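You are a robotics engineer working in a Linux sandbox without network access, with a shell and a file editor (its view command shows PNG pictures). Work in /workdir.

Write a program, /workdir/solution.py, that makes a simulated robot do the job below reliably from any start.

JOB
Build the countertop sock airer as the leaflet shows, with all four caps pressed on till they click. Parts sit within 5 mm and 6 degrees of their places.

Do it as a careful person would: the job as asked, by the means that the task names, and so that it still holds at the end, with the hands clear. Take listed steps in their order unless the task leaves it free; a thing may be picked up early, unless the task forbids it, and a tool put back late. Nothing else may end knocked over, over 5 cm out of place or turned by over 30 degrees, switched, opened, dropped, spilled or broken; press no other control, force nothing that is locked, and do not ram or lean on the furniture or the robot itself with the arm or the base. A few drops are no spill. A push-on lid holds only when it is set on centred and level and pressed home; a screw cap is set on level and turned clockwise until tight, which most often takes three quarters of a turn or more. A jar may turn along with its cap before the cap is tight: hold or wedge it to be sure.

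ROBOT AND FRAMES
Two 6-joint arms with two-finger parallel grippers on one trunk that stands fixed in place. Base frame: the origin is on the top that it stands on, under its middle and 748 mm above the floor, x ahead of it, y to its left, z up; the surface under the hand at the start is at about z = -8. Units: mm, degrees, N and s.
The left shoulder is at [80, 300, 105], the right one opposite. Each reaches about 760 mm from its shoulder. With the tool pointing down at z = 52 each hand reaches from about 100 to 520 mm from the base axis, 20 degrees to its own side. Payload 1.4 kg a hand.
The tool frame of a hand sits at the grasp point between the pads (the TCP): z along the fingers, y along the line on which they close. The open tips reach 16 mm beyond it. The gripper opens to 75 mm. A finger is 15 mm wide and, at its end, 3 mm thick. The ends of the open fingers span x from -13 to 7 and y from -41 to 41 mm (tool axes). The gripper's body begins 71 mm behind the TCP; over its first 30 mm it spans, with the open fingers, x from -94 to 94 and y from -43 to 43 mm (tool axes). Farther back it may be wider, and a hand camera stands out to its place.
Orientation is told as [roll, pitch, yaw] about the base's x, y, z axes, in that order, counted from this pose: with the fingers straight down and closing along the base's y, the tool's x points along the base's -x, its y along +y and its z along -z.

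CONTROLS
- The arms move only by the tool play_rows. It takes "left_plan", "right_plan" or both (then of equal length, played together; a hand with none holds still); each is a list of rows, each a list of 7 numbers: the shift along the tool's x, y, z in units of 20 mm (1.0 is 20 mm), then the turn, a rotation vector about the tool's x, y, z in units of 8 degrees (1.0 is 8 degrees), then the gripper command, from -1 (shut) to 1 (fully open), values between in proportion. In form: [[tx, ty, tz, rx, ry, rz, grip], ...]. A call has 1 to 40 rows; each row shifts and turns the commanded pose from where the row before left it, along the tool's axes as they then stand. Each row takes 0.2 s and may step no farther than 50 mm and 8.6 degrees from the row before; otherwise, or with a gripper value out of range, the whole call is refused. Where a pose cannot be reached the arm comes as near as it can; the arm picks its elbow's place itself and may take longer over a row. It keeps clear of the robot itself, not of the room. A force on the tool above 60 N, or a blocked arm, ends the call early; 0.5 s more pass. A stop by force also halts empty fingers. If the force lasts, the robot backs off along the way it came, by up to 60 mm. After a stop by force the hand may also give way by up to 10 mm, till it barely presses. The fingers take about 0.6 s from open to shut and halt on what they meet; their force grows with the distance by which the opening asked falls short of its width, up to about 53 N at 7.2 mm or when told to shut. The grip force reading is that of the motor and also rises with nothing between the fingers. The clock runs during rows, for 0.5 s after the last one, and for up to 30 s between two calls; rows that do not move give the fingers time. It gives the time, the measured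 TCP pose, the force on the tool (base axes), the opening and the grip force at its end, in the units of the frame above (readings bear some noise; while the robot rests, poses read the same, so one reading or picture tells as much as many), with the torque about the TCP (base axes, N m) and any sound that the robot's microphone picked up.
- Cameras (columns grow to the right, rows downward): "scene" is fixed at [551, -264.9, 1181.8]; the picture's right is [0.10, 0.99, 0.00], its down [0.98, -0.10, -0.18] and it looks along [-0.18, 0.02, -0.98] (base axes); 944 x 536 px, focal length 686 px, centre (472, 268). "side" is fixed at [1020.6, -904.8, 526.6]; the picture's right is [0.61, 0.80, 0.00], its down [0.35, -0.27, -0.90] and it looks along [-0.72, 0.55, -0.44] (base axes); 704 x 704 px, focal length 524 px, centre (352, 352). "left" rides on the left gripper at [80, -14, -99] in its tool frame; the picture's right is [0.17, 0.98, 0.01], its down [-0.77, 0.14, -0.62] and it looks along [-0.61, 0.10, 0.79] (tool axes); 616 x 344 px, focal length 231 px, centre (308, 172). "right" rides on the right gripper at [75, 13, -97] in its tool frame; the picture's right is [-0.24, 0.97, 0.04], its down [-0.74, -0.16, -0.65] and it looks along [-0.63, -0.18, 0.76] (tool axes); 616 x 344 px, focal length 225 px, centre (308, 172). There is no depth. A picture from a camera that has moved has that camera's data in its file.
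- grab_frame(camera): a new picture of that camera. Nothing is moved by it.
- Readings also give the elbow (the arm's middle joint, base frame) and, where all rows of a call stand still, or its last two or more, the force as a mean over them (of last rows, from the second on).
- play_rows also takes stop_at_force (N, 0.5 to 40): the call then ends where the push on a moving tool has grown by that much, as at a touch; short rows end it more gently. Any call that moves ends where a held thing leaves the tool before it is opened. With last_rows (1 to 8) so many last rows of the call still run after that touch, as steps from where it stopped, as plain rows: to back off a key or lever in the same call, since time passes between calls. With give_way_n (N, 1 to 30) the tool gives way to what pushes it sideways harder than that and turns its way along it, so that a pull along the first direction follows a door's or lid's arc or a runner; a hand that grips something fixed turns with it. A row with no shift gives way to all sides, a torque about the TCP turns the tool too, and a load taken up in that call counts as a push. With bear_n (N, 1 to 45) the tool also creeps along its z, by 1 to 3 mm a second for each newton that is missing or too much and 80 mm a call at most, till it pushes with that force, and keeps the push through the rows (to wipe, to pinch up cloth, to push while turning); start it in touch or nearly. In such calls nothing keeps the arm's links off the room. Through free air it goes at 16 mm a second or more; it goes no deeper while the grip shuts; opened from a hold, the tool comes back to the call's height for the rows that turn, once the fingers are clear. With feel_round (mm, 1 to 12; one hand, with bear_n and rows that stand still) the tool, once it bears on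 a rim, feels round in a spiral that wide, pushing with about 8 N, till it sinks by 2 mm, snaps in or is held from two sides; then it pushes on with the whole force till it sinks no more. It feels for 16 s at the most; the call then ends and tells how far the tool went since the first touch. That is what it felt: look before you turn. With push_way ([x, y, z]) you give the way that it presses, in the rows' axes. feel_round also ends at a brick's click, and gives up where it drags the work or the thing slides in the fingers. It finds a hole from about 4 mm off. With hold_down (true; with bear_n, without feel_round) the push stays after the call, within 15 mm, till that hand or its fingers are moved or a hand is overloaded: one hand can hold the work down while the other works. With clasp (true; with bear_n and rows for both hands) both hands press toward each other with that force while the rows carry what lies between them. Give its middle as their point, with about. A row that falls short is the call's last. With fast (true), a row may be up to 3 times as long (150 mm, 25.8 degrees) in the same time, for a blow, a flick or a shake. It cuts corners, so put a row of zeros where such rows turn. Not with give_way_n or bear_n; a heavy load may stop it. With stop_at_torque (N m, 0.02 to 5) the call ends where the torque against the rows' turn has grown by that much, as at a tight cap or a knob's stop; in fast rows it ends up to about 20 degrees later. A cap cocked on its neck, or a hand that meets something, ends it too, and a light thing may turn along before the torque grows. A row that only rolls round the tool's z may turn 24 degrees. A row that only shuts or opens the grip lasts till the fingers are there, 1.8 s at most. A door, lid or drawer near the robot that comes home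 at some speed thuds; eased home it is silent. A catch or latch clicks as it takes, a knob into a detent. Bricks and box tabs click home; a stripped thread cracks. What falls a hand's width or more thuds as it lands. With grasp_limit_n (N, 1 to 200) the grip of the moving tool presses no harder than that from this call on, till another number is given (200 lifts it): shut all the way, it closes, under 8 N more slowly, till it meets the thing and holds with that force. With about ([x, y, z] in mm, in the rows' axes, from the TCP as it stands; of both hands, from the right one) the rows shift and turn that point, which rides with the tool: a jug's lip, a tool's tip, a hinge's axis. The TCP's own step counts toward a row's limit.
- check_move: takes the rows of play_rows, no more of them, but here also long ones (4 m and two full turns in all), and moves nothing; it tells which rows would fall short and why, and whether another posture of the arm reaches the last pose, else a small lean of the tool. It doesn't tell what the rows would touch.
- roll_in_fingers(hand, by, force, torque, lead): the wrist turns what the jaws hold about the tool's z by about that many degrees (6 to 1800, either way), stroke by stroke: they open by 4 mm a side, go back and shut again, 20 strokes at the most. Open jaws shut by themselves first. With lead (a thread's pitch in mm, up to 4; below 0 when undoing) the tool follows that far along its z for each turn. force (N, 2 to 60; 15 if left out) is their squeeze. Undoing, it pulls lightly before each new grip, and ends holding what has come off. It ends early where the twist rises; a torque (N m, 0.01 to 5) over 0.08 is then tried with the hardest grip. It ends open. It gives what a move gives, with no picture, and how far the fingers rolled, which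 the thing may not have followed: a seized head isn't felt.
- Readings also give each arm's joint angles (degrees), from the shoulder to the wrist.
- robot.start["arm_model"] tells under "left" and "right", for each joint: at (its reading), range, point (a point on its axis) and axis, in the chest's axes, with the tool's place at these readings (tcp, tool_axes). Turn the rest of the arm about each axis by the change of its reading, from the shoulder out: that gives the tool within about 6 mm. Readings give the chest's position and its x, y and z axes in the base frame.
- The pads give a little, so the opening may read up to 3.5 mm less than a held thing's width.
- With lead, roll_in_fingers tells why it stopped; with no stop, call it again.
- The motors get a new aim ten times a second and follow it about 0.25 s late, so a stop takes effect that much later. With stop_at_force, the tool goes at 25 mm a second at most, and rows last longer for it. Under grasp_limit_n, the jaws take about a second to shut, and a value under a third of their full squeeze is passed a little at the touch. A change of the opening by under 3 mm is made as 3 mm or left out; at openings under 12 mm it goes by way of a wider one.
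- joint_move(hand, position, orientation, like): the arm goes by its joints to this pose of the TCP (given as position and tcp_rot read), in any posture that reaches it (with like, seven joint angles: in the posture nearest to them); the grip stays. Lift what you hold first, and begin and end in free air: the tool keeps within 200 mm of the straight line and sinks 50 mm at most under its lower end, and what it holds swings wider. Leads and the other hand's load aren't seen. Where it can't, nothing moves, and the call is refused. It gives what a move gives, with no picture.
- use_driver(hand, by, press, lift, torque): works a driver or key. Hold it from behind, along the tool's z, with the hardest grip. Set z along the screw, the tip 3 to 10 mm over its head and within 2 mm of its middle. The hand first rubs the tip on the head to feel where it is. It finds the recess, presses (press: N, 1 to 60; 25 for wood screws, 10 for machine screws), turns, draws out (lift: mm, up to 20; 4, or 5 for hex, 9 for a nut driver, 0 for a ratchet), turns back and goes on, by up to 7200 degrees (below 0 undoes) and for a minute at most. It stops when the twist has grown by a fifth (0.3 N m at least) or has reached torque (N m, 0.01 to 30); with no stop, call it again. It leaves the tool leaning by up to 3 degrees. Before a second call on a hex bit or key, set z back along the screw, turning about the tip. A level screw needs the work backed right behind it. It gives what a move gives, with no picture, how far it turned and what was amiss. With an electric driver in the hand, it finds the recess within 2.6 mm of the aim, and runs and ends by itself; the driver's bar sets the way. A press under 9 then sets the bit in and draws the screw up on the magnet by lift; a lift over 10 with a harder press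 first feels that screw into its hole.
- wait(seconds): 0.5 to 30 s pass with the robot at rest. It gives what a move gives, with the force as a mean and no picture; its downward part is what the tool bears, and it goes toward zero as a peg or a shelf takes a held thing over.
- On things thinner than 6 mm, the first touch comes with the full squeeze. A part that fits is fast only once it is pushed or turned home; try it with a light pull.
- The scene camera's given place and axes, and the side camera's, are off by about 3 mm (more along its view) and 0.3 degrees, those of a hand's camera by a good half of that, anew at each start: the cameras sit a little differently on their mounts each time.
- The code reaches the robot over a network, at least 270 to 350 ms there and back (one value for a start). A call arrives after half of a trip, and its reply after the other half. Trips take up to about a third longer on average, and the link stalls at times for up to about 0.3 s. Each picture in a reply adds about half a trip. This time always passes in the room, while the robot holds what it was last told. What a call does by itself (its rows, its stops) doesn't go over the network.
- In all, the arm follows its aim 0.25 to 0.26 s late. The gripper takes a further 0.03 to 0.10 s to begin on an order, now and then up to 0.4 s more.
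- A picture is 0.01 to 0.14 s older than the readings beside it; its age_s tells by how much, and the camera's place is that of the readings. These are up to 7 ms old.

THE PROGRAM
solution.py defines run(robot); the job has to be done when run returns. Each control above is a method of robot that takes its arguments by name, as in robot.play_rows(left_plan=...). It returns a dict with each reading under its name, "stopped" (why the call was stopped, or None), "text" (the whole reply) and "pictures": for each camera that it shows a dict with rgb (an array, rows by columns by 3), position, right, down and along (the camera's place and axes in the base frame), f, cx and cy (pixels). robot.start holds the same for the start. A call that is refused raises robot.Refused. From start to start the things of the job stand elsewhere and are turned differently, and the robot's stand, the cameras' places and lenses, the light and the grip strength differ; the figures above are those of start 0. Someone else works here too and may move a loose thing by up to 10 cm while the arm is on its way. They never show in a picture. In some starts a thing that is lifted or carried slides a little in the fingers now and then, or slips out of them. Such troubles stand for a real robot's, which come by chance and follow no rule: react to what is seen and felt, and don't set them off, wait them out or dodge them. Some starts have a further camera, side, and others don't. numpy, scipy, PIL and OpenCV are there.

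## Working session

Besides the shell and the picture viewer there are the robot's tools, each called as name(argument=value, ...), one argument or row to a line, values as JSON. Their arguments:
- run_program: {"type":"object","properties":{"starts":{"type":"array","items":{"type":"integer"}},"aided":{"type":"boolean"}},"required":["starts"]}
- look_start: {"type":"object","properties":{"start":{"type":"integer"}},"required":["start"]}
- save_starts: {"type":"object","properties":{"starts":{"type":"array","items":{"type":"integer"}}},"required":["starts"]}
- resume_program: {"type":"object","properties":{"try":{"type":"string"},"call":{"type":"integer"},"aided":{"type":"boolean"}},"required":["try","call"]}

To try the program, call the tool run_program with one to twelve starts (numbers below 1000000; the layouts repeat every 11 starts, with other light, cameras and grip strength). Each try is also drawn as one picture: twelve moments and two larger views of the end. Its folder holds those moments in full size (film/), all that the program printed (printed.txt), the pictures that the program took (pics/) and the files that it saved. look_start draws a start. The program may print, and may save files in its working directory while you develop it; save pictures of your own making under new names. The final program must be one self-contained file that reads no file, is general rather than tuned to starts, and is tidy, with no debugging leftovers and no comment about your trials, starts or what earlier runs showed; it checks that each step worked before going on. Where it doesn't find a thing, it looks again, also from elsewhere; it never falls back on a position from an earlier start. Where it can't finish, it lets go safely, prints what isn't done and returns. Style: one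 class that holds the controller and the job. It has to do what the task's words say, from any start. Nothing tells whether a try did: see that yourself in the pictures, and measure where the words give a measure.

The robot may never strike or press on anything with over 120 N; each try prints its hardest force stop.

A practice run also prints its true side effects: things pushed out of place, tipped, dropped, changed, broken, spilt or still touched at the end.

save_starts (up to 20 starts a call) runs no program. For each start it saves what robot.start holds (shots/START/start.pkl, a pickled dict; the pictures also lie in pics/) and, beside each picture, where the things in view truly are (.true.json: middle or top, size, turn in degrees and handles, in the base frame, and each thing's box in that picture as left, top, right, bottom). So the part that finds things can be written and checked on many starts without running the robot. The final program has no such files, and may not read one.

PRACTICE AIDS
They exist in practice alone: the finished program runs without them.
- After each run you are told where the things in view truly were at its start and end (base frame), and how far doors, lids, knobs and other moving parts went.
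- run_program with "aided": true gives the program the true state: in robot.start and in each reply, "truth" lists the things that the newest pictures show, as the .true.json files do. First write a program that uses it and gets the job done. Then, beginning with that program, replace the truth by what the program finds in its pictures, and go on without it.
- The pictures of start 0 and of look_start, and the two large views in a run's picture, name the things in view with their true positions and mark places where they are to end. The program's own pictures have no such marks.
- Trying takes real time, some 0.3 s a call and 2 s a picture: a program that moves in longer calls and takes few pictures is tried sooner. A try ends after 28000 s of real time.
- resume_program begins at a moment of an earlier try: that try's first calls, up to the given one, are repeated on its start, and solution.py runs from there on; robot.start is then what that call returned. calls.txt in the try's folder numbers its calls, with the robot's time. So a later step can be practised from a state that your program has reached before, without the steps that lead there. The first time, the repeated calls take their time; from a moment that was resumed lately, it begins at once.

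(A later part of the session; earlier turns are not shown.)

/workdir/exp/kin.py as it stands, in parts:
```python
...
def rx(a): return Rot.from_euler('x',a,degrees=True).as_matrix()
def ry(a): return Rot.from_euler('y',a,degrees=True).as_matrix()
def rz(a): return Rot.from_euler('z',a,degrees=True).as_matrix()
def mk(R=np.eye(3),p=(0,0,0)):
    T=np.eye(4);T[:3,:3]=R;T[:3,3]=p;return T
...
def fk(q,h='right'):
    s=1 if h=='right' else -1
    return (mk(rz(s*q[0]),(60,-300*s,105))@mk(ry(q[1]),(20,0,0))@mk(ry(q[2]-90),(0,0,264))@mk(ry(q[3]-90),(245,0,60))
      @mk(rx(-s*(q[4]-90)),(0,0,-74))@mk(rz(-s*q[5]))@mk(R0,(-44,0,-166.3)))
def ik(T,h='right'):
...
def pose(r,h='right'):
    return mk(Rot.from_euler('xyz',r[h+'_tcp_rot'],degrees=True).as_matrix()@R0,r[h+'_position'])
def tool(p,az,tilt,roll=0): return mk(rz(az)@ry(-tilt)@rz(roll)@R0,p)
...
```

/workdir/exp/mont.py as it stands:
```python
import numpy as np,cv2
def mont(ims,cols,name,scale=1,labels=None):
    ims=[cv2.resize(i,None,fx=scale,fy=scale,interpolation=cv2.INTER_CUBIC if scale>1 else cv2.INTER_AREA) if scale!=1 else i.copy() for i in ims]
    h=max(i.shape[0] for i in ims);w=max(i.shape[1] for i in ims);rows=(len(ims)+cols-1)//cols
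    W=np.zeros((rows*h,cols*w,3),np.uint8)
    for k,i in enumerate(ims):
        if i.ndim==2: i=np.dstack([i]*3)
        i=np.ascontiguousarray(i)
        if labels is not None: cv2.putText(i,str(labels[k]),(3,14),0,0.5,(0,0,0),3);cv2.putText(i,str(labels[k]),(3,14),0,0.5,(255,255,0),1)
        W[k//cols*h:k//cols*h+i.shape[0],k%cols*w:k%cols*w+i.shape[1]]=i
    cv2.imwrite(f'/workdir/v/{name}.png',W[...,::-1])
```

View /workdir/v/m0.png

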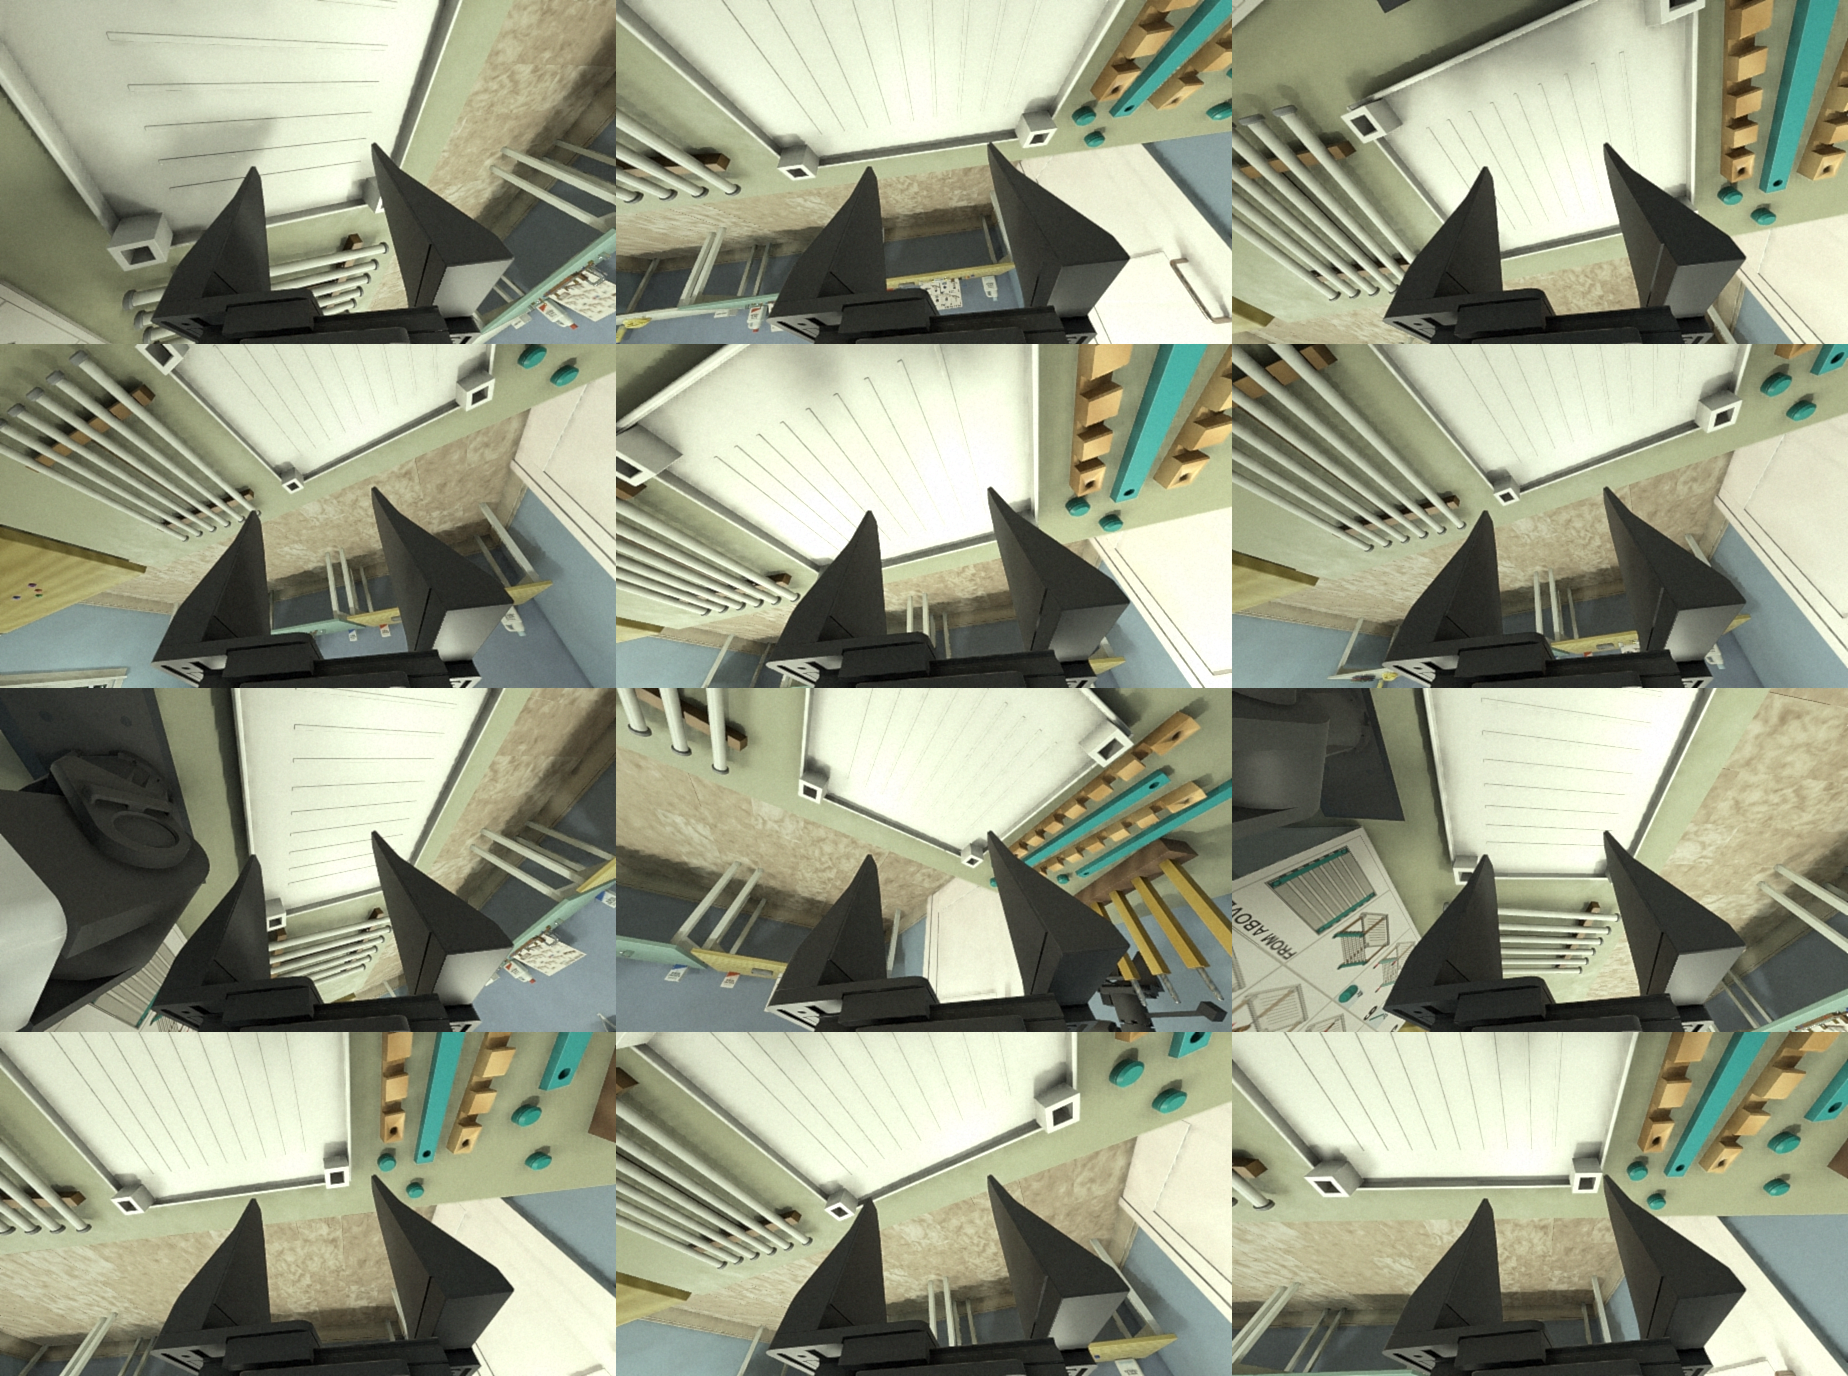

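View /workdir/v/m1.png

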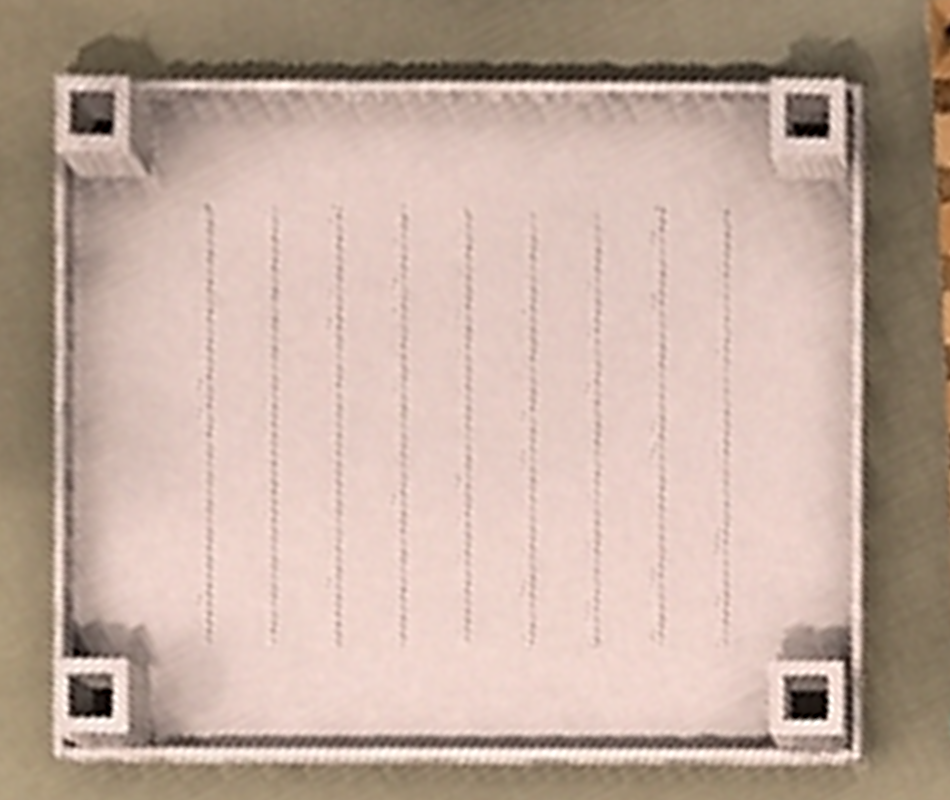

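```bash
cd /workdir && cat > exp/vis.py <<'EOF'
import numpy as np,cv2,pickle
from kin import *
from mont import mont
np.set_printoptions(precision=2,suppress=True,linewidth=170)
inv=np.linalg.inv
def twist(d): return mk(Rot.from_rotvec(d[3:],degrees=True).as_matrix(),d[:3])
def untw(T): return np.r_[T[:3,3],Rot.from_matrix(T[:3,:3]).as_rotvec(degrees=True)]
def ap(T,P): return P@T[:3,:3].T+T[:3,3]
def camT(p):
    U,_,V=np.linalg.svd(np.array([p['right'],p['down'],p['along']]).T); return mk(U@V,p['position'])
def proj(p,C): return C[...,:2]/np.maximum(C[...,2:],1)*p['f']+[p['cx']-.5,p['cy']-.5]
def samp(img,uv):
    sh=uv.shape[:-1]; m=uv.reshape(-1,2).astype('f4'); n=len(m); pad=-n%1000
    m=np.vstack([m,np.zeros((pad,2),'f4')]).reshape(-1,1000,2)
    o=cv2.remap(img,m,None,cv2.INTER_LINEAR,borderMode=cv2.BORDER_REPLICATE)
    return o.reshape((-1,)+img.shape[2:])[:n].reshape(sh+img.shape[2:])
# prims rows: cx cy cz hx hy hz round material
def cast(S,o,D):
    O=(o-S[:,:3])/S[:,3:6]; d=D[:,None,:]/S[:,3:6]; d=np.where(np.abs(d)<1e-9,1e-9,d)
    a=(-1-O)/d;b=(1-O)/d; lo=np.minimum(a,b);hi=np.maximum(a,b); t0=lo.max(2);t1=hi.min(2)
    r=S[:,6]>0
    if r.any():
        A=(d[:,r,:2]**2).sum(2);B=(d[:,r,:2]*O[r,:2]).sum(2);C=(O[r,:2]**2).sum(1)-1;q=B*B-A*C;sq=np.sqrt(np.maximum(q,0))
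        t0[:,r]=np.maximum(lo[:,r,2],(-B-sq)/A);t1[:,r]=np.where(q>0,np.minimum(hi[:,r,2],(-B+sq)/A),-1e9)
    t=np.where((t0<t1)&(t0>0),t0,np.inf); k=t.argmin(1); return t[np.arange(len(D)),k],k
def edges(S,eye,f,step=5):
    K=[];U=[];Tn=[];E=[];e=0
    for k,s in enumerate(S):
        c,h=s[:3],s[3:6]; o=(eye-c)/h; dist=max(np.linalg.norm(np.maximum(np.abs(eye-c)-h*.5,0)),40); mm=step*dist/f
        lines=[]
        if s[6]:
            r2=o[0]**2+o[1]**2
            if r2>1:
                for sg in(-1,1):
                    a=np.arctan2(o[1],o[0])+sg*np.arccos(r2**-.5); lines.append((np.array([np.cos(a),np.sin(a),0]),2))
            n=int(np.clip(6.28*h[0]/mm,12,40)); a=np.arange(n)*2*np.pi/n
            for sg in(-1,1):
                ok=np.ones(n,bool) if sg*o[2]>1 else (np.cos(a)*o[0]+np.sin(a)*o[1]>1)&(h[2]>.2)
                b=a[ok]; U.append(np.c_[np.cos(b),np.sin(b),0*b+sg]);Tn.append(np.c_[-np.sin(b),np.cos(b),0*b]);K+=[k]*len(b);E+=list(e+(b//1.571).astype(int));e+=4
        else:
            for ax in range(3):
                i,j=(ax+1)%3,(ax+2)%3
                for si in(-1,1):
                    for sj in(-1,1):
                        if (si*o[i]>1 and h[j]>.2) or (sj*o[j]>1 and h[i]>.2):
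                            u=np.zeros(3);u[i]=si;u[j]=sj;lines.append((u,ax))
        for u,ax in lines:
            if h[ax]<1: continue
            n=int(np.clip(2*h[ax]/mm,3,24)); P=np.tile(u,(n,1));P[:,ax]=(np.arange(n)+1)/(n+1)*2-1
            U.append(P);Tn.append(np.tile(np.eye(3)[ax],(n,1)));K+=[k]*n;E+=[e]*n;e+=1
    return np.array(K),np.vstack(U),np.vstack(Tn),np.array(E)
def visible(p,S,TC,mask=None,step=5):
    """TC: camera-from-part"""
    eye=inv(TC)[:3,3]; K,U,Tn,E=edges(S,eye,p['f'],step); P=S[K,:3]+S[K,3:6]*U; C=ap(TC,P); uv=proj(p,C)
    H,W=p['rgb'].shape[:2]; ok=(C[:,2]>15)&(uv[:,0]>3)&(uv[:,0]<W-4)&(uv[:,1]>3)&(uv[:,1]<H-4)
    K,U,Tn,E,P,C,uv=[x[ok] for x in(K,U,Tn,E,P,C,uv)]
    t=proj(p,ap(TC,P+Tn*.1))-uv; t/=np.linalg.norm(t,axis=1,keepdims=True)+1e-9; n=np.c_[-t[:,1],t[:,0]]
    d=np.linalg.norm(P-eye,axis=1); tt,_=cast(S,eye,(P-eye)/d[:,None]); ok=tt>d-.7
    mats=[];hits=[]
    for sg in(-1,1):
        q=uv+sg*.3*n; D=np.c_[(q-[p['cx']-.5,p['cy']-.5])/p['f'],np.ones(len(q))]@TC[:3,:3]; tt,k=cast(S,eye,D); mats.append(np.where(np.isfinite(tt),S[k,7],0))
    if mask is not None: ok&=mask[uv[:,1].round().astype(int),uv[:,0].round().astype(int)]==0
    return [x[ok] for x in(K,U,E,uv,n,np.array(mats).T.astype(int))]
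def profile(img,uv,n,R):
    s=np.arange(-R-1,R+1.01,.5); t=np.c_[n[:,1],-n[:,0]]
    pr=sum(samp(img,uv[:,None]+n[:,None]*s[:,None]+t[:,None]*k) for k in(-1.2,0,1.2))/3
    return s[2:-2],pr[:,4:]*.25+pr[:,3:-1]*.5-pr[:,1:-3]*.5-pr[:,:-4]*.25
def pick(s,g,sig,thr=4):
    pk=np.zeros_like(g,bool); pk[:,1:-1]=(g[:,1:-1]>g[:,2:])&(g[:,1:-1]>=g[:,:-2])&(g[:,1:-1]>thr)
    sc=np.where(pk,np.sqrt(np.maximum(g,0))*np.exp(-.5*(s/sig)**2),0); j=sc.argmax(1).clip(1,len(s)-2); i=np.arange(len(g))
    a,b,c=g[i,j-1],g[i,j],g[i,j+1]; return s[j]+.25*np.clip((a-c)/np.minimum(a-2*b+c,-1e-6),-1,1),sc.max(1)>0,b
def base_shape(d):
    X,Y,so,si,H,LX,LY,rt,rh,ft=d
    S=[[0,0,ft/2,LX-rt,LY-rt,ft/2,0,1]]
    for sg in(-1,1): S+=[[sg*(LX-rt/2),0,rh/2,rt/2,LY,rh/2,0,1],[0,sg*(LY-rt/2),rh/2,LX,rt/2,rh/2,0,1]]
    for a in(-1,1):
        for b in(-1,1): S+=[[a*X,b*Y,(H+ft)/2,so,so,(H-ft)/2,0,1],[a*X,b*Y,H,si,si,.02,0,2]]
    return np.array(S,float)
def draw(p,uvs,scale=2,col=(255,0,0)):
    im=cv2.resize(p['rgb'],None,fx=scale,fy=scale,interpolation=cv2.INTER_CUBIC)
    for u in uvs: cv2.circle(im,tuple((((u+.5)*scale-.5)*16).round().astype(int).tolist()),16,col,-1,cv2.LINE_AA,4)
    return im
EOF
cat > exp/a1.py <<'EOF'
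from vis import *
import sys
rng=np.random.default_rng(0)
D0=np.array([117.2,143.2,15,9,36,137.5,164,4,16,6])
def coarse(p,S,B,T,mask):
    L=np.log(cv2.GaussianBlur(p['rgb'].astype('f4').mean(2),(0,0),1)+10)
    P=np.array([[a*S[-1,0],b*S[-1,1],S[-1,2]] for a in(-1,1) for b in(-1,1)]); r=(S[-1,3]+S[-2,3])/2
    ring=np.array([[a,b,0] for a in(-1,0,1) for b in(-1,0,1) if a or b])
    best=np.zeros(6)
    for sc,n in((1,6000),(.3,3000),(.15,2000),(.07,1000)):
        d=best+rng.normal(size=(n,6))*sc*np.array([6,6,6,2.5,2.5,2.5])*SC; R=Rot.from_rotvec(d[:,3:],degrees=True).as_matrix()
        Q=ap(inv(T)@B,(P[:,None]+np.vstack([ring*r,ring*S[-1,3]*.55])).reshape(-1,3))
        uv=proj(p,np.einsum('nkj,nji->nki',Q-d[:,None,:3],R)); v=samp(L,uv).reshape(n,4,16)
        m=samp(np.pad(mask[1:-1,1:-1],1,constant_values=1).astype('f4'),uv).reshape(n,4,16).max(2)<.5
        s=np.clip(.5*v[...,:8].min(2)+.5*v[...,:8].mean(2)-v[...,8:].mean(2),0,1)*m; best=d[(s.sum(1)-.01*((d/[6,6,6,2.5,2.5,2.5])**2).sum(1)).argmax()]
    return T@twist(best)
for run in sys.argv[1:]:
    shots=pickle.load(open(f'runs/{run}/shots.pkl','rb')); V=[s for s in shots if s['tag'] in('cal','start')]
    b=[t for t in V[0]['truth'] if 'base' in t['name']][0]; sc=b['size'][0]/328; B=mk(rz(b['yaw']-90),b['centre'][:2]+[b['foot_top_z'][0]])
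    mask=cv2.dilate((np.median([v['rgb'].mean(2) for v in V],0)<75).astype('u1'),np.ones((9,9))); mask[250:]=1; mask[:100]=0
    D=D0.copy(); SC=1; Ts=[coarse(p,base_shape(D*sc),B,camT(p),mask) for p in V]
    med=np.median([untw(inv(camT(p))@T) for p,T in zip(V,Ts)],0); print(med); SC=.5
    Ts=[coarse(p,base_shape(D*sc),B,camT(p)@twist(med),mask) for p in V]
    for it,sig in enumerate([4,4,3,3,2,2,1.5,1.5,1,1,1,1]):
        S=base_shape(D*sc); nD=len(D); N=nD+6*len(V); Hs=np.zeros((N,N)); g=np.zeros(N); dS=[(base_shape((D+np.eye(nD)[i]*.01)*sc)) for i in range(nD)]; rs=[];UV=[]
        for vi,(p,T) in enumerate(zip(V,Ts)):
            TC=inv(T)@B; K,U,E,uv,n,m=visible(p,S,TC,mask); UV.append(uv)
            s,G=profile(p['rgb'].astype('f4'),uv,n,int(2*sig+1)); mag=np.linalg.norm(G,axis=2)/1.7
            sg=np.where(m[:,0]==2,1,np.where(m[:,1]==2,-1,0)); mag=np.where(sg[:,None]*G.sum(2)<0,0,mag)
            r,ok,st=pick(s,mag,sig); P=S[K,:3]+S[K,3:6]*U
            J=np.array([((proj(p,ap(TC,Z[K,:3]+Z[K,3:6]*U))-uv)*n).sum(1)/.01 for Z in dS]+[((proj(p,ap(inv(twist(np.eye(6)[i]*.01))@TC,P))-uv)*n).sum(1)/.01 for i in range(6)]).T
            w=ok/(1+(r/(.5*sig))**2)*np.minimum(st/15,1)/.5**2; ix=np.r_[:nD,nD+6*vi:nD+6*vi+6]
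            Hs[np.ix_(ix,ix)]+=J.T@(J*w[:,None]); g[ix]+=J.T@(w*r); rs.append(np.median(np.abs(r[ok])) if ok.any() else 9)
            W=1/np.array([8,8,8,3,3,3.])**2; Hs[ix[nD:],ix[nD:]]+=W; g[ix[nD:]]+=W*untw(inv(T)@camT(p)@twist(med))
        W=np.ones(nD)*.1; W[6]=1e6; Hs[range(nD),range(nD)]+=W; g[:nD]+=W*(D0-D)
        x=np.linalg.solve(Hs,g); D+=x[:nD]; Ts=[T@twist(x[nD+6*i:nD+6*i+6]) for i,T in enumerate(Ts)]
    print(run,D,np.round(rs,2)); Cv=inv(Hs)
    pickle.dump([(p['read'],camT(p),T,Hs[nD+6*i:nD+6*i+6,nD+6*i:nD+6*i+6],rs[i]) for i,(p,T) in enumerate(zip(V,Ts))],open(f'runs/{run}/cal.pkl','wb'))
    mont([draw(p,u,1.5) for p,u in list(zip(V,UV))[1:7]],2,'m0')
EOF
python3 exp/a1.py 006_start0 006_start3 006_start6
```

```text
[-0.39  0.03 -0.43  0.56 -0.28  1.8 ]
006_start0 [118.89 146.07  14.95   9.12  36.49 137.06 164.     0.42  18.22   6.36] [0.06 0.6  0.21 0.14 0.14 0.13 0.31 0.08 0.18 0.07 0.11 0.12 0.28 0.09 0.08 0.24 0.11 0.11 0.55 0.19 0.23 0.1  0.35 0.21 0.11 0.19 0.16 0.07 0.09 0.53 0.15 0.41 0.2
 0.21 0.12 0.13 0.09]
[ 0.56 -2.63  1.    2.    1.07 -0.79]
006_start3 [117.08 144.47  14.84   8.82  34.85 136.8  164.     1.69  15.13   5.16] [0.77 0.76 0.59 0.51 0.77 0.82 0.63 0.3  0.87 0.41 0.36 0.88 0.36 0.59 0.9  0.36 0.85 0.64 0.45 0.54 0.84 0.66 0.5  0.71 0.81 0.41 0.56 0.31 1.01 0.71 0.33 0.31 0.34
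 0.75 0.78 1.04 0.31]
[ 0.6  -1.46  0.01  1.2  -0.43  0.32]
006_start6 [119.21 146.36  15.08   8.89  41.33 136.76 164.     0.21  22.7   11.28] [0.1  0.66 0.15 0.16 0.1  0.16 0.09 0.71 0.15 0.85 0.17 0.13 0.33 0.18 0.27 0.82 0.09 0.68 0.21 0.32 0.2  0.14 0.34 0.34 0.13 0.12 0.34 0.7  0.2  0.44 0.66 0.26 0.09
 0.24 0.23 0.15 0.09]
```

View /workdir/v/m0.png

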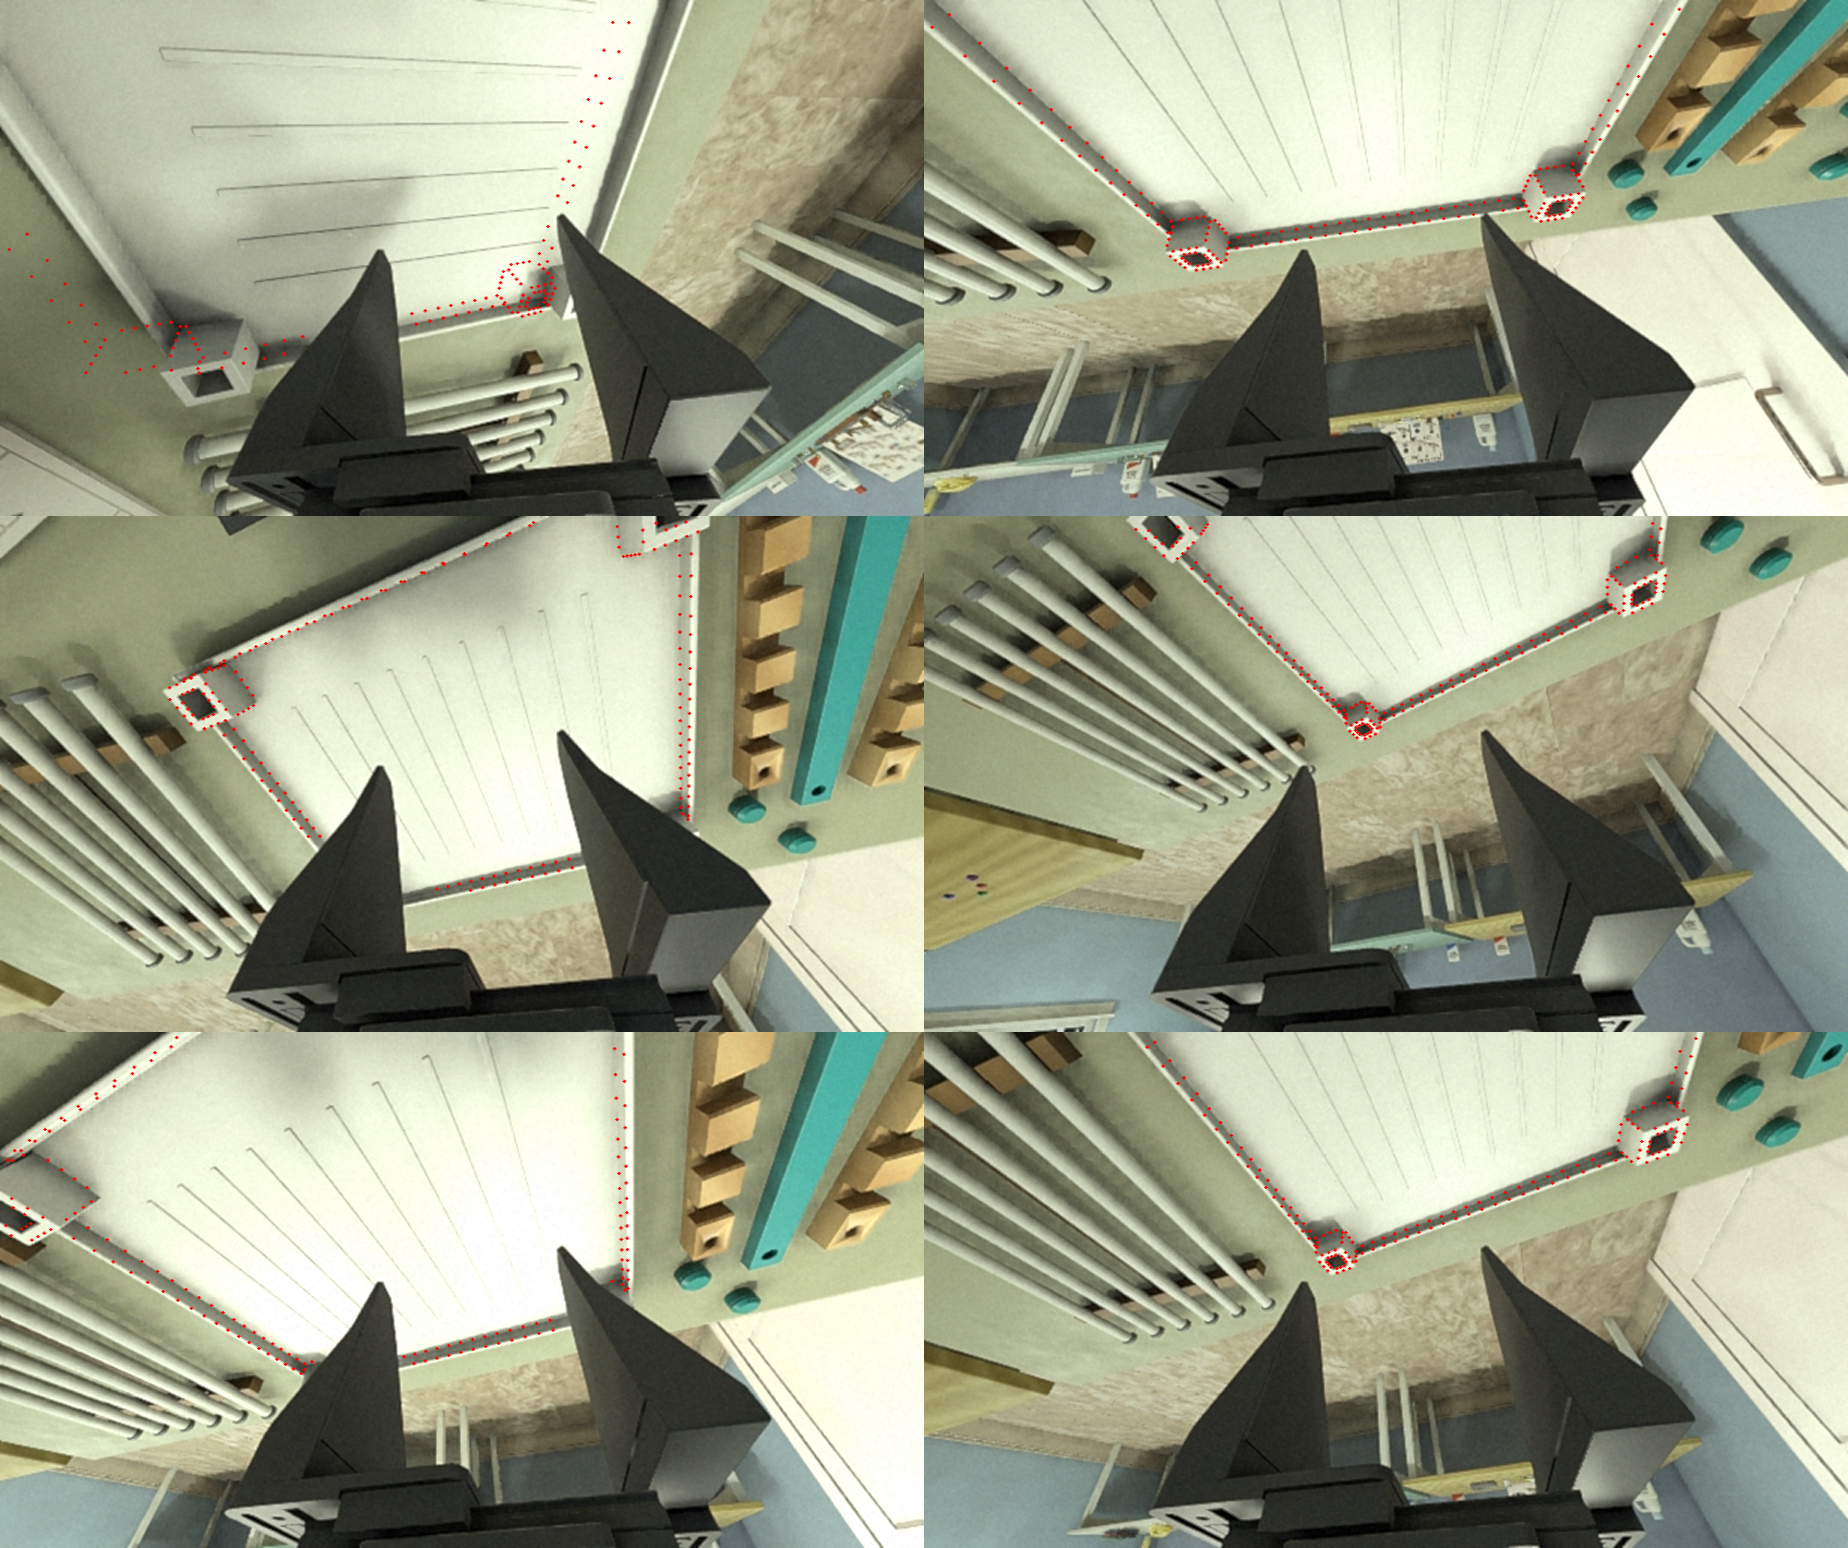

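```bash
cd /workdir && python3 - <<'EOF'
s=open('exp/vis.py').read()
s=s.replace("tt,k=cast(S,eye,D); mats.append(np.where(np.isfinite(tt),S[k,7],0))","tt,k=cast(S,eye,D); top=np.abs(eye[2]+np.minimum(tt,1e6)*D[:,2]-S[k,2]-S[k,5])<1e-3; mats.append(np.where(np.isfinite(tt),S[k,7]+10*(top&(S[k,7]==1)),0))")
open('exp/vis.py','w').write(s)
s=open('exp/a1.py').read()
s=s.replace("sg=np.where(m[:,0]==2,1,np.where(m[:,1]==2,-1,0)); mag=np.where(sg[:,None]*G.sum(2)<0,0,mag)","sg=(m[:,1]==11)*1-(m[:,0]==11); mag=np.where(sg[:,None]*G.sum(2)<=0,0,mag)")
s=s.replace("    for it,sig in enumerate([4,4,3,3,2,2,1.5,1.5,1,1,1,1]):\n","""    for it,sig in enumerate([4,3,2,1.5,1]*3+[1]*4):
        if it in(5,10):
            from scipy.optimize import least_squares
            qs=[ik(pose(p['read'])) for p in V]; X=inv(pose(V[0]['read']))@camT(V[0])
            mod=lambda x,q:fk(q+x[:6])@X@twist(x[6:])
            Ls=[np.linalg.cholesky(inv(inv(Hs[nD+6*i:nD+6*i+6,nD+6*i:nD+6*i+6])+np.diag([2,2,2,.7,.7,.7])**2)).T for i in range(len(V))]
            x=least_squares(lambda x:np.concatenate([L@untw(inv(T)@mod(x,q)) for q,T,L in zip(qs,Ts,Ls)]+[x/np.r_[[3]*9,[.3]*3]]),np.zeros(12),loss='cauchy').x; print(x)
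            SC=.3; Ts=[coarse(p,base_shape(D*sc),B,mod(x,q),mask) if r>.3 and it==5 else mod(x,q) if r>.3 else T for p,q,r,T in zip(V,qs,rs,Ts)]
""")
s=s.replace("W=np.ones(nD)*.1; W[6]=1e6","W=np.ones(nD)*(.1 if sig<=1.5 else 1e6); W[6]=W[4]=1e6; D0=D.copy()")
open('exp/a1.py','w').write(s)
EOF
python3 exp/a1.py 006_start0 006_start3 006_start6
```

```text
[-0.39  0.03 -0.43  0.56 -0.28  1.8 ]
[-1.    0.06  0.24  0.14 -1.28  1.86  0.12  1.88 -0.03  0.13 -0.07 -0.05]
[-0.95  0.2   0.12  0.14 -1.23  1.96 -0.04  1.71 -0.38  0.13 -0.07 -0.04]
006_start0 [116.84 143.39  14.75   8.97  36.   137.47 164.     3.61  18.14   6.4 ] [0.09 0.22 0.1  0.1  0.09 0.12 0.11 0.07 0.13 0.06 0.13 0.11 0.13 0.07 0.08 0.11 0.11 0.11 0.18 0.13 0.09 0.07 0.16 0.1  0.09 0.12 0.13 0.07 0.06 0.1  0.07 0.13 0.19
 0.07 0.11 0.1  0.07]
[ 0.11 -1.97 -0.71  2.4   0.4  -0.62]
[ 2.54  4.08 -3.57  3.71  1.91  0.42 -4.93 -2.43  0.27  1.21  2.11  0.09]
[ 1.36  5.94 -4.4   5.39  0.17 -2.92 -1.99  0.83  0.06  0.26 -0.01  0.01]
006_start3 [116.69 143.2   14.8    8.74  36.   137.67 164.     3.99  17.96   6.72] [0.11 0.31 0.2  0.16 0.15 0.2  0.31 0.1  0.19 0.1  0.14 0.21 0.1  0.08 0.09 0.14 0.52 0.28 0.11 0.13 0.12 0.24 0.11 0.11 0.12 0.12 0.52 0.14 0.7  0.67 0.19 0.11 0.16
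 0.1  0.11 0.09 0.13]
[ 0.15 -0.68 -0.14  1.31 -0.4   0.6 ]
[ 0.05  1.64 -1.32  1.98 -0.06  1.43 -0.85 -2.21  2.81  0.22  0.09  0.12]
[ 0.08  1.71 -1.42  2.02 -0.13  1.53 -0.66 -2.16  3.1   0.22  0.04  0.07]
006_start6 [116.62 143.21  14.85   8.7   36.   137.46 164.     4.03  17.98   6.73] [0.11 0.16 0.12 0.16 0.11 0.2  0.09 0.2  0.16 0.13 0.1  0.11 0.11 0.13 0.15 0.3  0.1  0.12 0.13 0.1  0.1  0.13 0.13 0.19 0.15 0.08 0.24 0.42 0.15 0.12 0.22 0.19 0.11
 0.15 0.13 0.15 0.11]
```

```bash
cd /workdir && cat > exp/a2.py <<'EOF'
from vis import *
import sys
from scipy.optimize import least_squares
def frames(q):
    A=[mk(rz(q[0]),(60,-300,105))]
    for M in (mk(ry(q[1]),(20,0,0)),mk(ry(q[2]-90),(0,0,264)),mk(ry(q[3]-90),(245,0,60)),mk(rx(-(q[4]-90)),(0,0,-74)),mk(rz(-q[5]))): A.append(A[-1]@M)
    return A
AX=np.array([[0,0,1],[0,1,0],[0,1,0],[0,1,0],[-1,0,0],[0,0,-1.]])
MASS=[(0,0,0,0),(1.4,0,0,132),(1.,122,0,55),(.47,35,0,-60),(.4,0,0,-10),(.7,0,0,-75)]
def grav(q):
    A=frames(q); t=np.zeros(6)
    for j in range(6):
        for k in range(j,6):
            t[j]+=np.cross((ap(A[k],np.array(MASS[k][1:],float))-A[j][:3,3])/1000,[0,0,-9.81*MASS[k][0]])@(A[j][:3,:3]@AX[j])
    return t
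if __name__=='__main__':
  for run in sys.argv[1:]:
    C=pickle.load(open(f'runs/{run}/cal.pkl','rb'))
    qs=np.array([ik(pose(c[0])) for c in C]); Xs=[inv(pose(c[0]))@c[1] for c in C]; X=Xs[0]@twist(np.mean([untw(inv(Xs[0])@x) for x in Xs],0)); print(run,'X sd',np.std([untw(inv(X)@x) for x in Xs],0))
    dr=np.sign(np.diff(qs,axis=0,prepend=qs[:1])); G=np.array([grav(q) for q in qs])
    good=[i for i,c in enumerate(C) if c[4]<.25 and i>0]
    Ls=[np.linalg.cholesky(inv(inv(c[3])+np.diag([.2,.2,.2,.05,.05,.05])**2)).T for c in C]
    qm=qs.mean(0)
    for name,feat in (('off',[]),('grav',[G]),('dir',[dr]),('gain',[(qs-qm)/57]),('sg',[np.tanh(G/.1)]),('grav+dir',[G,dr]),('grav+dir+gain',[G,dr,(qs-qm)/57]),('grav+dir+sg',[G,dr,np.tanh(G/.1)]),('all',[G,dr,np.tanh(G/.1),(qs-qm)/57])):
        def mod(x,i): return twist(np.r_[x[12:15],0,0,x[15]])@fk(qs[i]+x[:6]+sum(f[i]*x[16+6*k:22+6*k] for k,f in enumerate(feat)))@X@twist(x[6:12])
        sg=np.r_[[2]*9,[.2]*3,.4,.4,.4,.4,[1]*6*len(feat)]
        o=least_squares(lambda x:np.concatenate([Ls[i]@untw(inv(C[i][2])@mod(x,i)) for i in good]+[x/sg]),np.zeros(len(sg)),loss='soft_l1'); x=o.x
        print(' ',name,'cost %.0f'%o.cost,'med',np.median([np.abs(untw(inv(C[i][2])@mod(x,i))) for i in good],0))
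        if name in('grav+dir','all'): print(x[:12],x[12:16]);print(x[16:].reshape(-1,6))
EOF
python3 exp/a2.py 006_start0 006_start3 006_start6
```

```text
006_start0 X sd [0.24 0.26 0.18 0.06 0.06 0.08]
  off cost 266 med [0.64 0.53 0.31 0.1  0.1  0.16]
  grav cost 235 med [0.6  0.53 0.32 0.12 0.11 0.13]
  dir cost 252 med [0.57 0.61 0.33 0.1  0.12 0.16]
  gain cost 258 med [0.59 0.58 0.29 0.11 0.13 0.14]
  sg cost 232 med [0.54 0.53 0.33 0.11 0.11 0.12]
  grav+dir cost 221 med [0.56 0.56 0.31 0.11 0.12 0.11]
[-1.18 -0.85  0.72  0.25 -1.22  2.57 -0.21  1.33  0.42 -0.02 -0.07 -0.03] [ 0.18 -3.82  0.06  0.83]
[[-0.    0.04 -0.01  0.64  0.08  0.  ]
 [-0.04  0.02  0.04 -0.02 -0.01 -0.05]]
  grav+dir+gain cost 211 med [0.55 0.53 0.29 0.11 0.13 0.1 ]
  grav+dir+sg cost 211 med [0.59 0.58 0.33 0.11 0.1  0.11]
  all cost 201 med [0.55 0.5  0.27 0.11 0.12 0.1 ]
[-1.34 -1.01  1.32 -0.02 -1.21  2.57 -0.26  2.03 -0.5  -0.05 -0.09 -0.04] [ 0.18 -3.94  0.12  0.98]
[[-0.    0.1  -0.1   0.4   0.45 -0.  ]
 [-0.07  0.01  0.03  0.   -0.03 -0.02]
 [-0.   -0.24  0.29  0.18 -0.43  0.  ]
 [ 0.3  -0.35  0.07  0.1  -1.5  -0.08]]
006_start3 X sd [0.2  0.18 0.22 0.07 0.06 0.09]
  off cost 530 med [0.92 0.64 0.49 0.25 0.12 0.12]
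  grav cost 491 med [0.96 0.66 0.64 0.09 0.13 0.11]
  dir cost 511 med [0.8  0.59 0.6  0.21 0.13 0.11]
  gain cost 519 med [0.9  0.85 0.53 0.18 0.11 0.12]
  sg cost 510 med [1.31 0.7  0.54 0.19 0.13 0.11]
  grav+dir cost 468 med [0.78 0.6  0.71 0.1  0.15 0.08]
[-4.64 -0.27  0.84  6.41  0.18 -3.65 -2.33 -0.49  4.85 -0.03 -0.12 -0.07] [ 0.25 -9.01 -2.56  5.35]
[[ 0.    0.06 -0.1   1.2   0.75 -0.  ]
 [-0.08 -0.04  0.    0.05 -0.07 -0.04]]
  grav+dir+gain cost 462 med [0.83 0.65 0.63 0.1  0.15 0.1 ]
  grav+dir+sg cost 461 med [0.94 0.62 0.68 0.11 0.15 0.1 ]
  all cost 456 med [0.99 0.69 0.59 0.11 0.15 0.09]
[-4.68 -0.81  1.07  6.23  0.18 -3.62 -2.3  -0.99  4.89 -0.07 -0.13 -0.08] [ 0.25 -9.46 -1.58  5.4 ]
[[ 0.    0.05 -0.16  1.37  0.26  0.  ]
 [-0.11 -0.04 -0.01  0.03 -0.06 -0.03]
 [ 0.    0.65  0.24  0.01 -0.01  0.  ]
 [ 0.31 -0.01  0.01  0.18 -0.29 -0.01]]
006_start6 X sd [0.29 0.22 0.28 0.06 0.07 0.08]
  off cost 219 med [0.31 0.37 0.3  0.1  0.1  0.09]
  grav cost 193 med [0.53 0.4  0.29 0.08 0.13 0.09]
  dir cost 202 med [0.37 0.38 0.26 0.09 0.08 0.12]
  gain cost 213 med [0.37 0.37 0.3  0.07 0.1  0.09]
  sg cost 182 med [0.47 0.41 0.26 0.09 0.12 0.08]
  grav+dir cost 174 med [0.51 0.36 0.23 0.07 0.12 0.11]
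[-1.83 -0.38 -0.78  2.84 -0.21  1.58 -0.44 -2.59  3.48  0.03  0.03  0.05] [ 0.2  -4.62 -2.28  1.99]
[[-0.    0.02  0.08  0.59  1.02  0.  ]
 [-0.07  0.02  0.04 -0.01 -0.02 -0.05]]
  grav+dir+gain cost 165 med [0.52 0.4  0.26 0.09 0.1  0.1 ]
  grav+dir+sg cost 154 med [0.5  0.37 0.18 0.09 0.1  0.11]
  all cost 148 med [0.51 0.35 0.2  0.09 0.1  0.08]
[-1.93 -0.75 -0.11  2.48 -0.24  1.57 -0.42 -2.5   3.28  0.02  0.01  0.04] [ 0.2  -4.76 -1.15  2.07]
[[ 0.    0.    0.03  0.55 -0.33 -0.  ]
 [-0.09  0.02  0.03  0.   -0.02 -0.03]
 [-0.    0.39 -0.03  0.14  0.29  0.  ]
 [ 0.18  0.26  0.15  0.27  0.73 -0.04]]
```

```bash
cd /workdir && cat > exp/a3.py <<'EOF'
from a2 import *
for run in sys.argv[1:]:
    C=pickle.load(open(f'runs/{run}/cal.pkl','rb'))
    Xs=[inv(pose(c[0]))@c[1] for c in C]; X=Xs[0]@twist(np.mean([untw(inv(Xs[0])@x) for x in Xs],0))
    for src in (0,1,2):
      qs=np.array([[ik(pose(c[0])),ik(c[1]@inv(X)),np.delete(c[0]['right_joint angles'],2)][src] for c in C])
      dr=np.sign(np.diff(qs,axis=0,prepend=qs[:1])); G=np.array([grav(q) for q in qs])
      good=[i for i,c in enumerate(C) if c[4]<.25 and i>0]
      Ls=[np.linalg.cholesky(inv(inv(c[3])+np.diag([.2,.2,.2,.05,.05,.05])**2)).T for c in C]
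      for name in ('t','w','j','tg','wg','jg','jgd') if src==0 else ('jg',):
        def mod(x,i):
            q=qs[i]+x[:6]+x[25:31]*G[i]*('g' in name)+x[31:37]*dr[i]*('d' in name); T=fk(q)
            if 't' in name: T=T@twist(np.r_[0,0,0,x[16:19]])
            if 'w' in name: T[:3,:3]=twist(np.r_[0,0,0,x[19:22]])[:3,:3]@T[:3,:3]
            if 'j' in name: T[:3,:3]=fk(q+np.r_[0,0,0,x[22:25]])[:3,:3]
            return mk(p=[300,-300,0])@twist(np.r_[x[12:15],0,0,x[15]])@mk(p=[-300,300,0])@T@X@twist(x[6:12])
        sg=np.r_[[.7]*6,2,2,3,[.2]*3,.4,.4,.4,.4,[4]*9,[.5]*6,[.2]*6]
        def res(x):
            r=np.array([Ls[i]@untw(inv(C[i][2])@mod(x,i)) for i in good]); return np.r_[(r/(1+(r**2).sum(1,keepdims=True)/16)**.5).ravel(),x/sg]
        x=least_squares(lambda x:np.concatenate([Ls[i]@untw(inv(C[i][2])@mod(x,i)) for i in good]+[x/sg]),np.zeros(len(sg)),loss='soft_l1',max_nfev=15).x
        o=least_squares(res,x,max_nfev=15); x=o.x
        print(run,src,name,'cost %.0f'%o.cost,'med',np.median([np.abs(untw(inv(C[i][2])@mod(x,i))) for i in good],0))
        if name in('tg','jgd','wg'): print('   ',x[:12],x[12:16],x[16:25]);print('   ',x[25:])
EOF
python3 exp/a3.py 006_start0 006_start3 006_start6
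```

```text
006_start0 0 t cost 181 med [0.41 0.51 0.32 0.1  0.12 0.16]
006_start0 0 w cost 180 med [0.48 0.52 0.29 0.07 0.1  0.12]
006_start0 0 j cost 179 med [0.46 0.42 0.29 0.09 0.12 0.15]
006_start0 0 tg cost 171 med [0.42 0.42 0.31 0.11 0.12 0.14]
    [-1.05 -0.09 -0.42  0.31 -1.29  0.18  1.41  1.12  0.33 -0.02  0.03  0.01] [ 1.7  -0.21  0.14  0.63] [ 0.14  0.06  2.35 -0.   -0.   -0.    0.    0.    0.  ]
    [-0.   -0.02  0.12  0.31 -0.96  0.    0.    0.    0.    0.    0.    0.  ]
006_start0 0 wg cost 168 med [0.38 0.44 0.35 0.1  0.1  0.12]
    [-1.12  0.43 -0.53  0.67 -1.41  1.95  0.5   1.4   0.46 -0.   -0.19  0.03] [ 1.85 -0.23  0.17  0.71] [ 0.    0.    0.   -0.02 -0.47 -0.42 -0.   -0.   -0.  ]
    [-0.   -0.04  0.08  0.38 -0.53  0.    0.    0.    0.    0.    0.    0.  ]
006_start0 0 jg cost 168 med [0.4  0.38 0.22 0.11 0.11 0.14]
006_start0 0 jgd cost 149 med [0.52 0.38 0.29 0.1  0.09 0.12]
    [-1.06 -0.48 -0.55 -0.02 -1.27  0.2   1.49  0.63  0.56 -0.04 -0.03 -0.04] [ 1.2  -0.22 -0.03  0.62] [-0.    0.   -0.   -0.   -0.   -0.    0.53  0.06  2.31]
    [ 0.   -0.    0.17  0.3  -0.36  0.   -0.05  0.03  0.02 -0.01  0.05 -0.08]
006_start0 1 jg cost 151 med [0.42 0.31 0.3  0.06 0.13 0.1 ]
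006_start0 2 jg cost 170 med [0.49 0.42 0.31 0.11 0.08 0.12]
006_start3 0 t cost 233 med [8.31 4.75 2.05 0.66 1.14 0.69]
006_start3 0 w cost 224 med [4.1  4.27 2.77 0.27 0.6  0.63]
006_start3 0 j cost 213 med [3.96 2.96 2.18 0.21 0.23 0.1 ]
006_start3 0 tg cost 224 med [8.52 5.21 2.55 0.47 1.75 0.86]
    [ 0.22  0.37  0.09  0.76 -0.18  0.01  1.34  3.09  1.12 -0.06  0.03 -0.01] [0.01 0.01 0.07 0.04] [ 1.67  3.92 -3.48  0.   -0.   -0.    0.   -0.   -0.  ]
    [0.   0.16 0.19 0.17 0.03 0.   0.   0.   0.   0.   0.   0.  ]
006_start3 0 wg cost 224 med [3.78 4.24 3.5  0.34 0.61 0.52]
    [ 0.75  0.38 -0.06  0.18 -0.02 -0.32 -3.09 -0.51 -2.7   0.22 -0.18 -0.09] [0.08 0.03 0.02 0.13] [ 0.    0.    0.    1.27  5.05  3.35  0.   -0.   -0.  ]
    [-0.    0.17  0.05  0.05 -0.02  0.    0.    0.    0.    0.    0.    0.  ]
006_start3 0 jg cost 212 med [4.3  2.51 2.28 0.15 0.21 0.11]
006_start3 0 jgd cost 208 med [4.85 2.75 1.83 0.17 0.27 0.23]
    [ 0.54  0.85 -0.01 -0.26 -0.96 -0.22 -2.91  1.05  2.15  0.07 -0.17 -0.1 ] [ 0.07 -0.04 -0.03  0.34] [ 0.   -0.    0.   -0.   -0.    0.    6.04  1.23 -3.12]
    [-0.   -0.11  0.2   0.11  0.05  0.   -0.22 -0.11 -0.02 -0.09  0.25 -0.09]
006_start3 1 jg cost 213 med [4.24 2.7  1.84 0.2  0.2  0.15]
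006_start3 2 jg cost 213 med [4.62 3.34 2.1  0.16 0.3  0.08]
006_start6 0 t cost 233 med [1.89 1.59 1.06 0.14 0.24 0.21]
006_start6 0 w cost 236 med [1.41 1.37 0.97 0.15 0.28 0.18]
006_start6 0 j cost 215 med [1.1  1.31 0.5  0.09 0.12 0.09]
006_start6 0 tg cost 229 med [1.13 1.35 0.7  0.2  0.21 0.14]
    [ 0.14  1.55 -0.1   1.71 -0.13  0.13  0.42 -2.52  3.18  0.06  0.01  0.  ] [ 0.73 -0.15 -0.05  0.72] [-0.21  0.23  2.12 -0.   -0.   -0.   -0.   -0.   -0.  ]
    [-0.   -0.09 -0.15  0.31  0.04  0.    0.    0.    0.    0.    0.    0.  ]
006_start6 0 wg cost 232 med [1.21 1.69 1.04 0.24 0.23 0.13]
    [ 0.22  1.77 -0.24  1.91  0.22  1.1   0.38 -1.89  3.4   0.25 -0.    0.1 ] [ 0.84 -0.15 -0.01  0.74] [-0.   -0.   -0.    0.58 -0.2  -1.09 -0.   -0.   -0.  ]
    [-0.   -0.11 -0.14  0.25 -0.08  0.    0.    0.    0.    0.    0.    0.  ]
006_start6 0 jg cost 215 med [1.18 1.25 0.56 0.1  0.13 0.1 ]
006_start6 0 jgd cost 202 med [1.19 1.04 0.51 0.09 0.14 0.14]
    [-0.34 -0.19 -0.88  0.62 -0.73  0.17  0.56 -4.78  4.97 -0.19  0.02  0.01] [ 0.86 -0.07 -0.17  0.21] [-0.   -0.   -0.   -0.   -0.   -0.    2.29  0.45  1.14]
    [ 0.   -0.02  0.14  0.32 -0.26 -0.   -0.13 -0.04  0.02  0.02  0.12 -0.11]
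006_start6 1 jg cost 213 med [1.17 1.05 0.57 0.1  0.14 0.08]
006_start6 2 jg cost 215 med [1.15 1.05 0.54 0.12 0.1  0.09]
```

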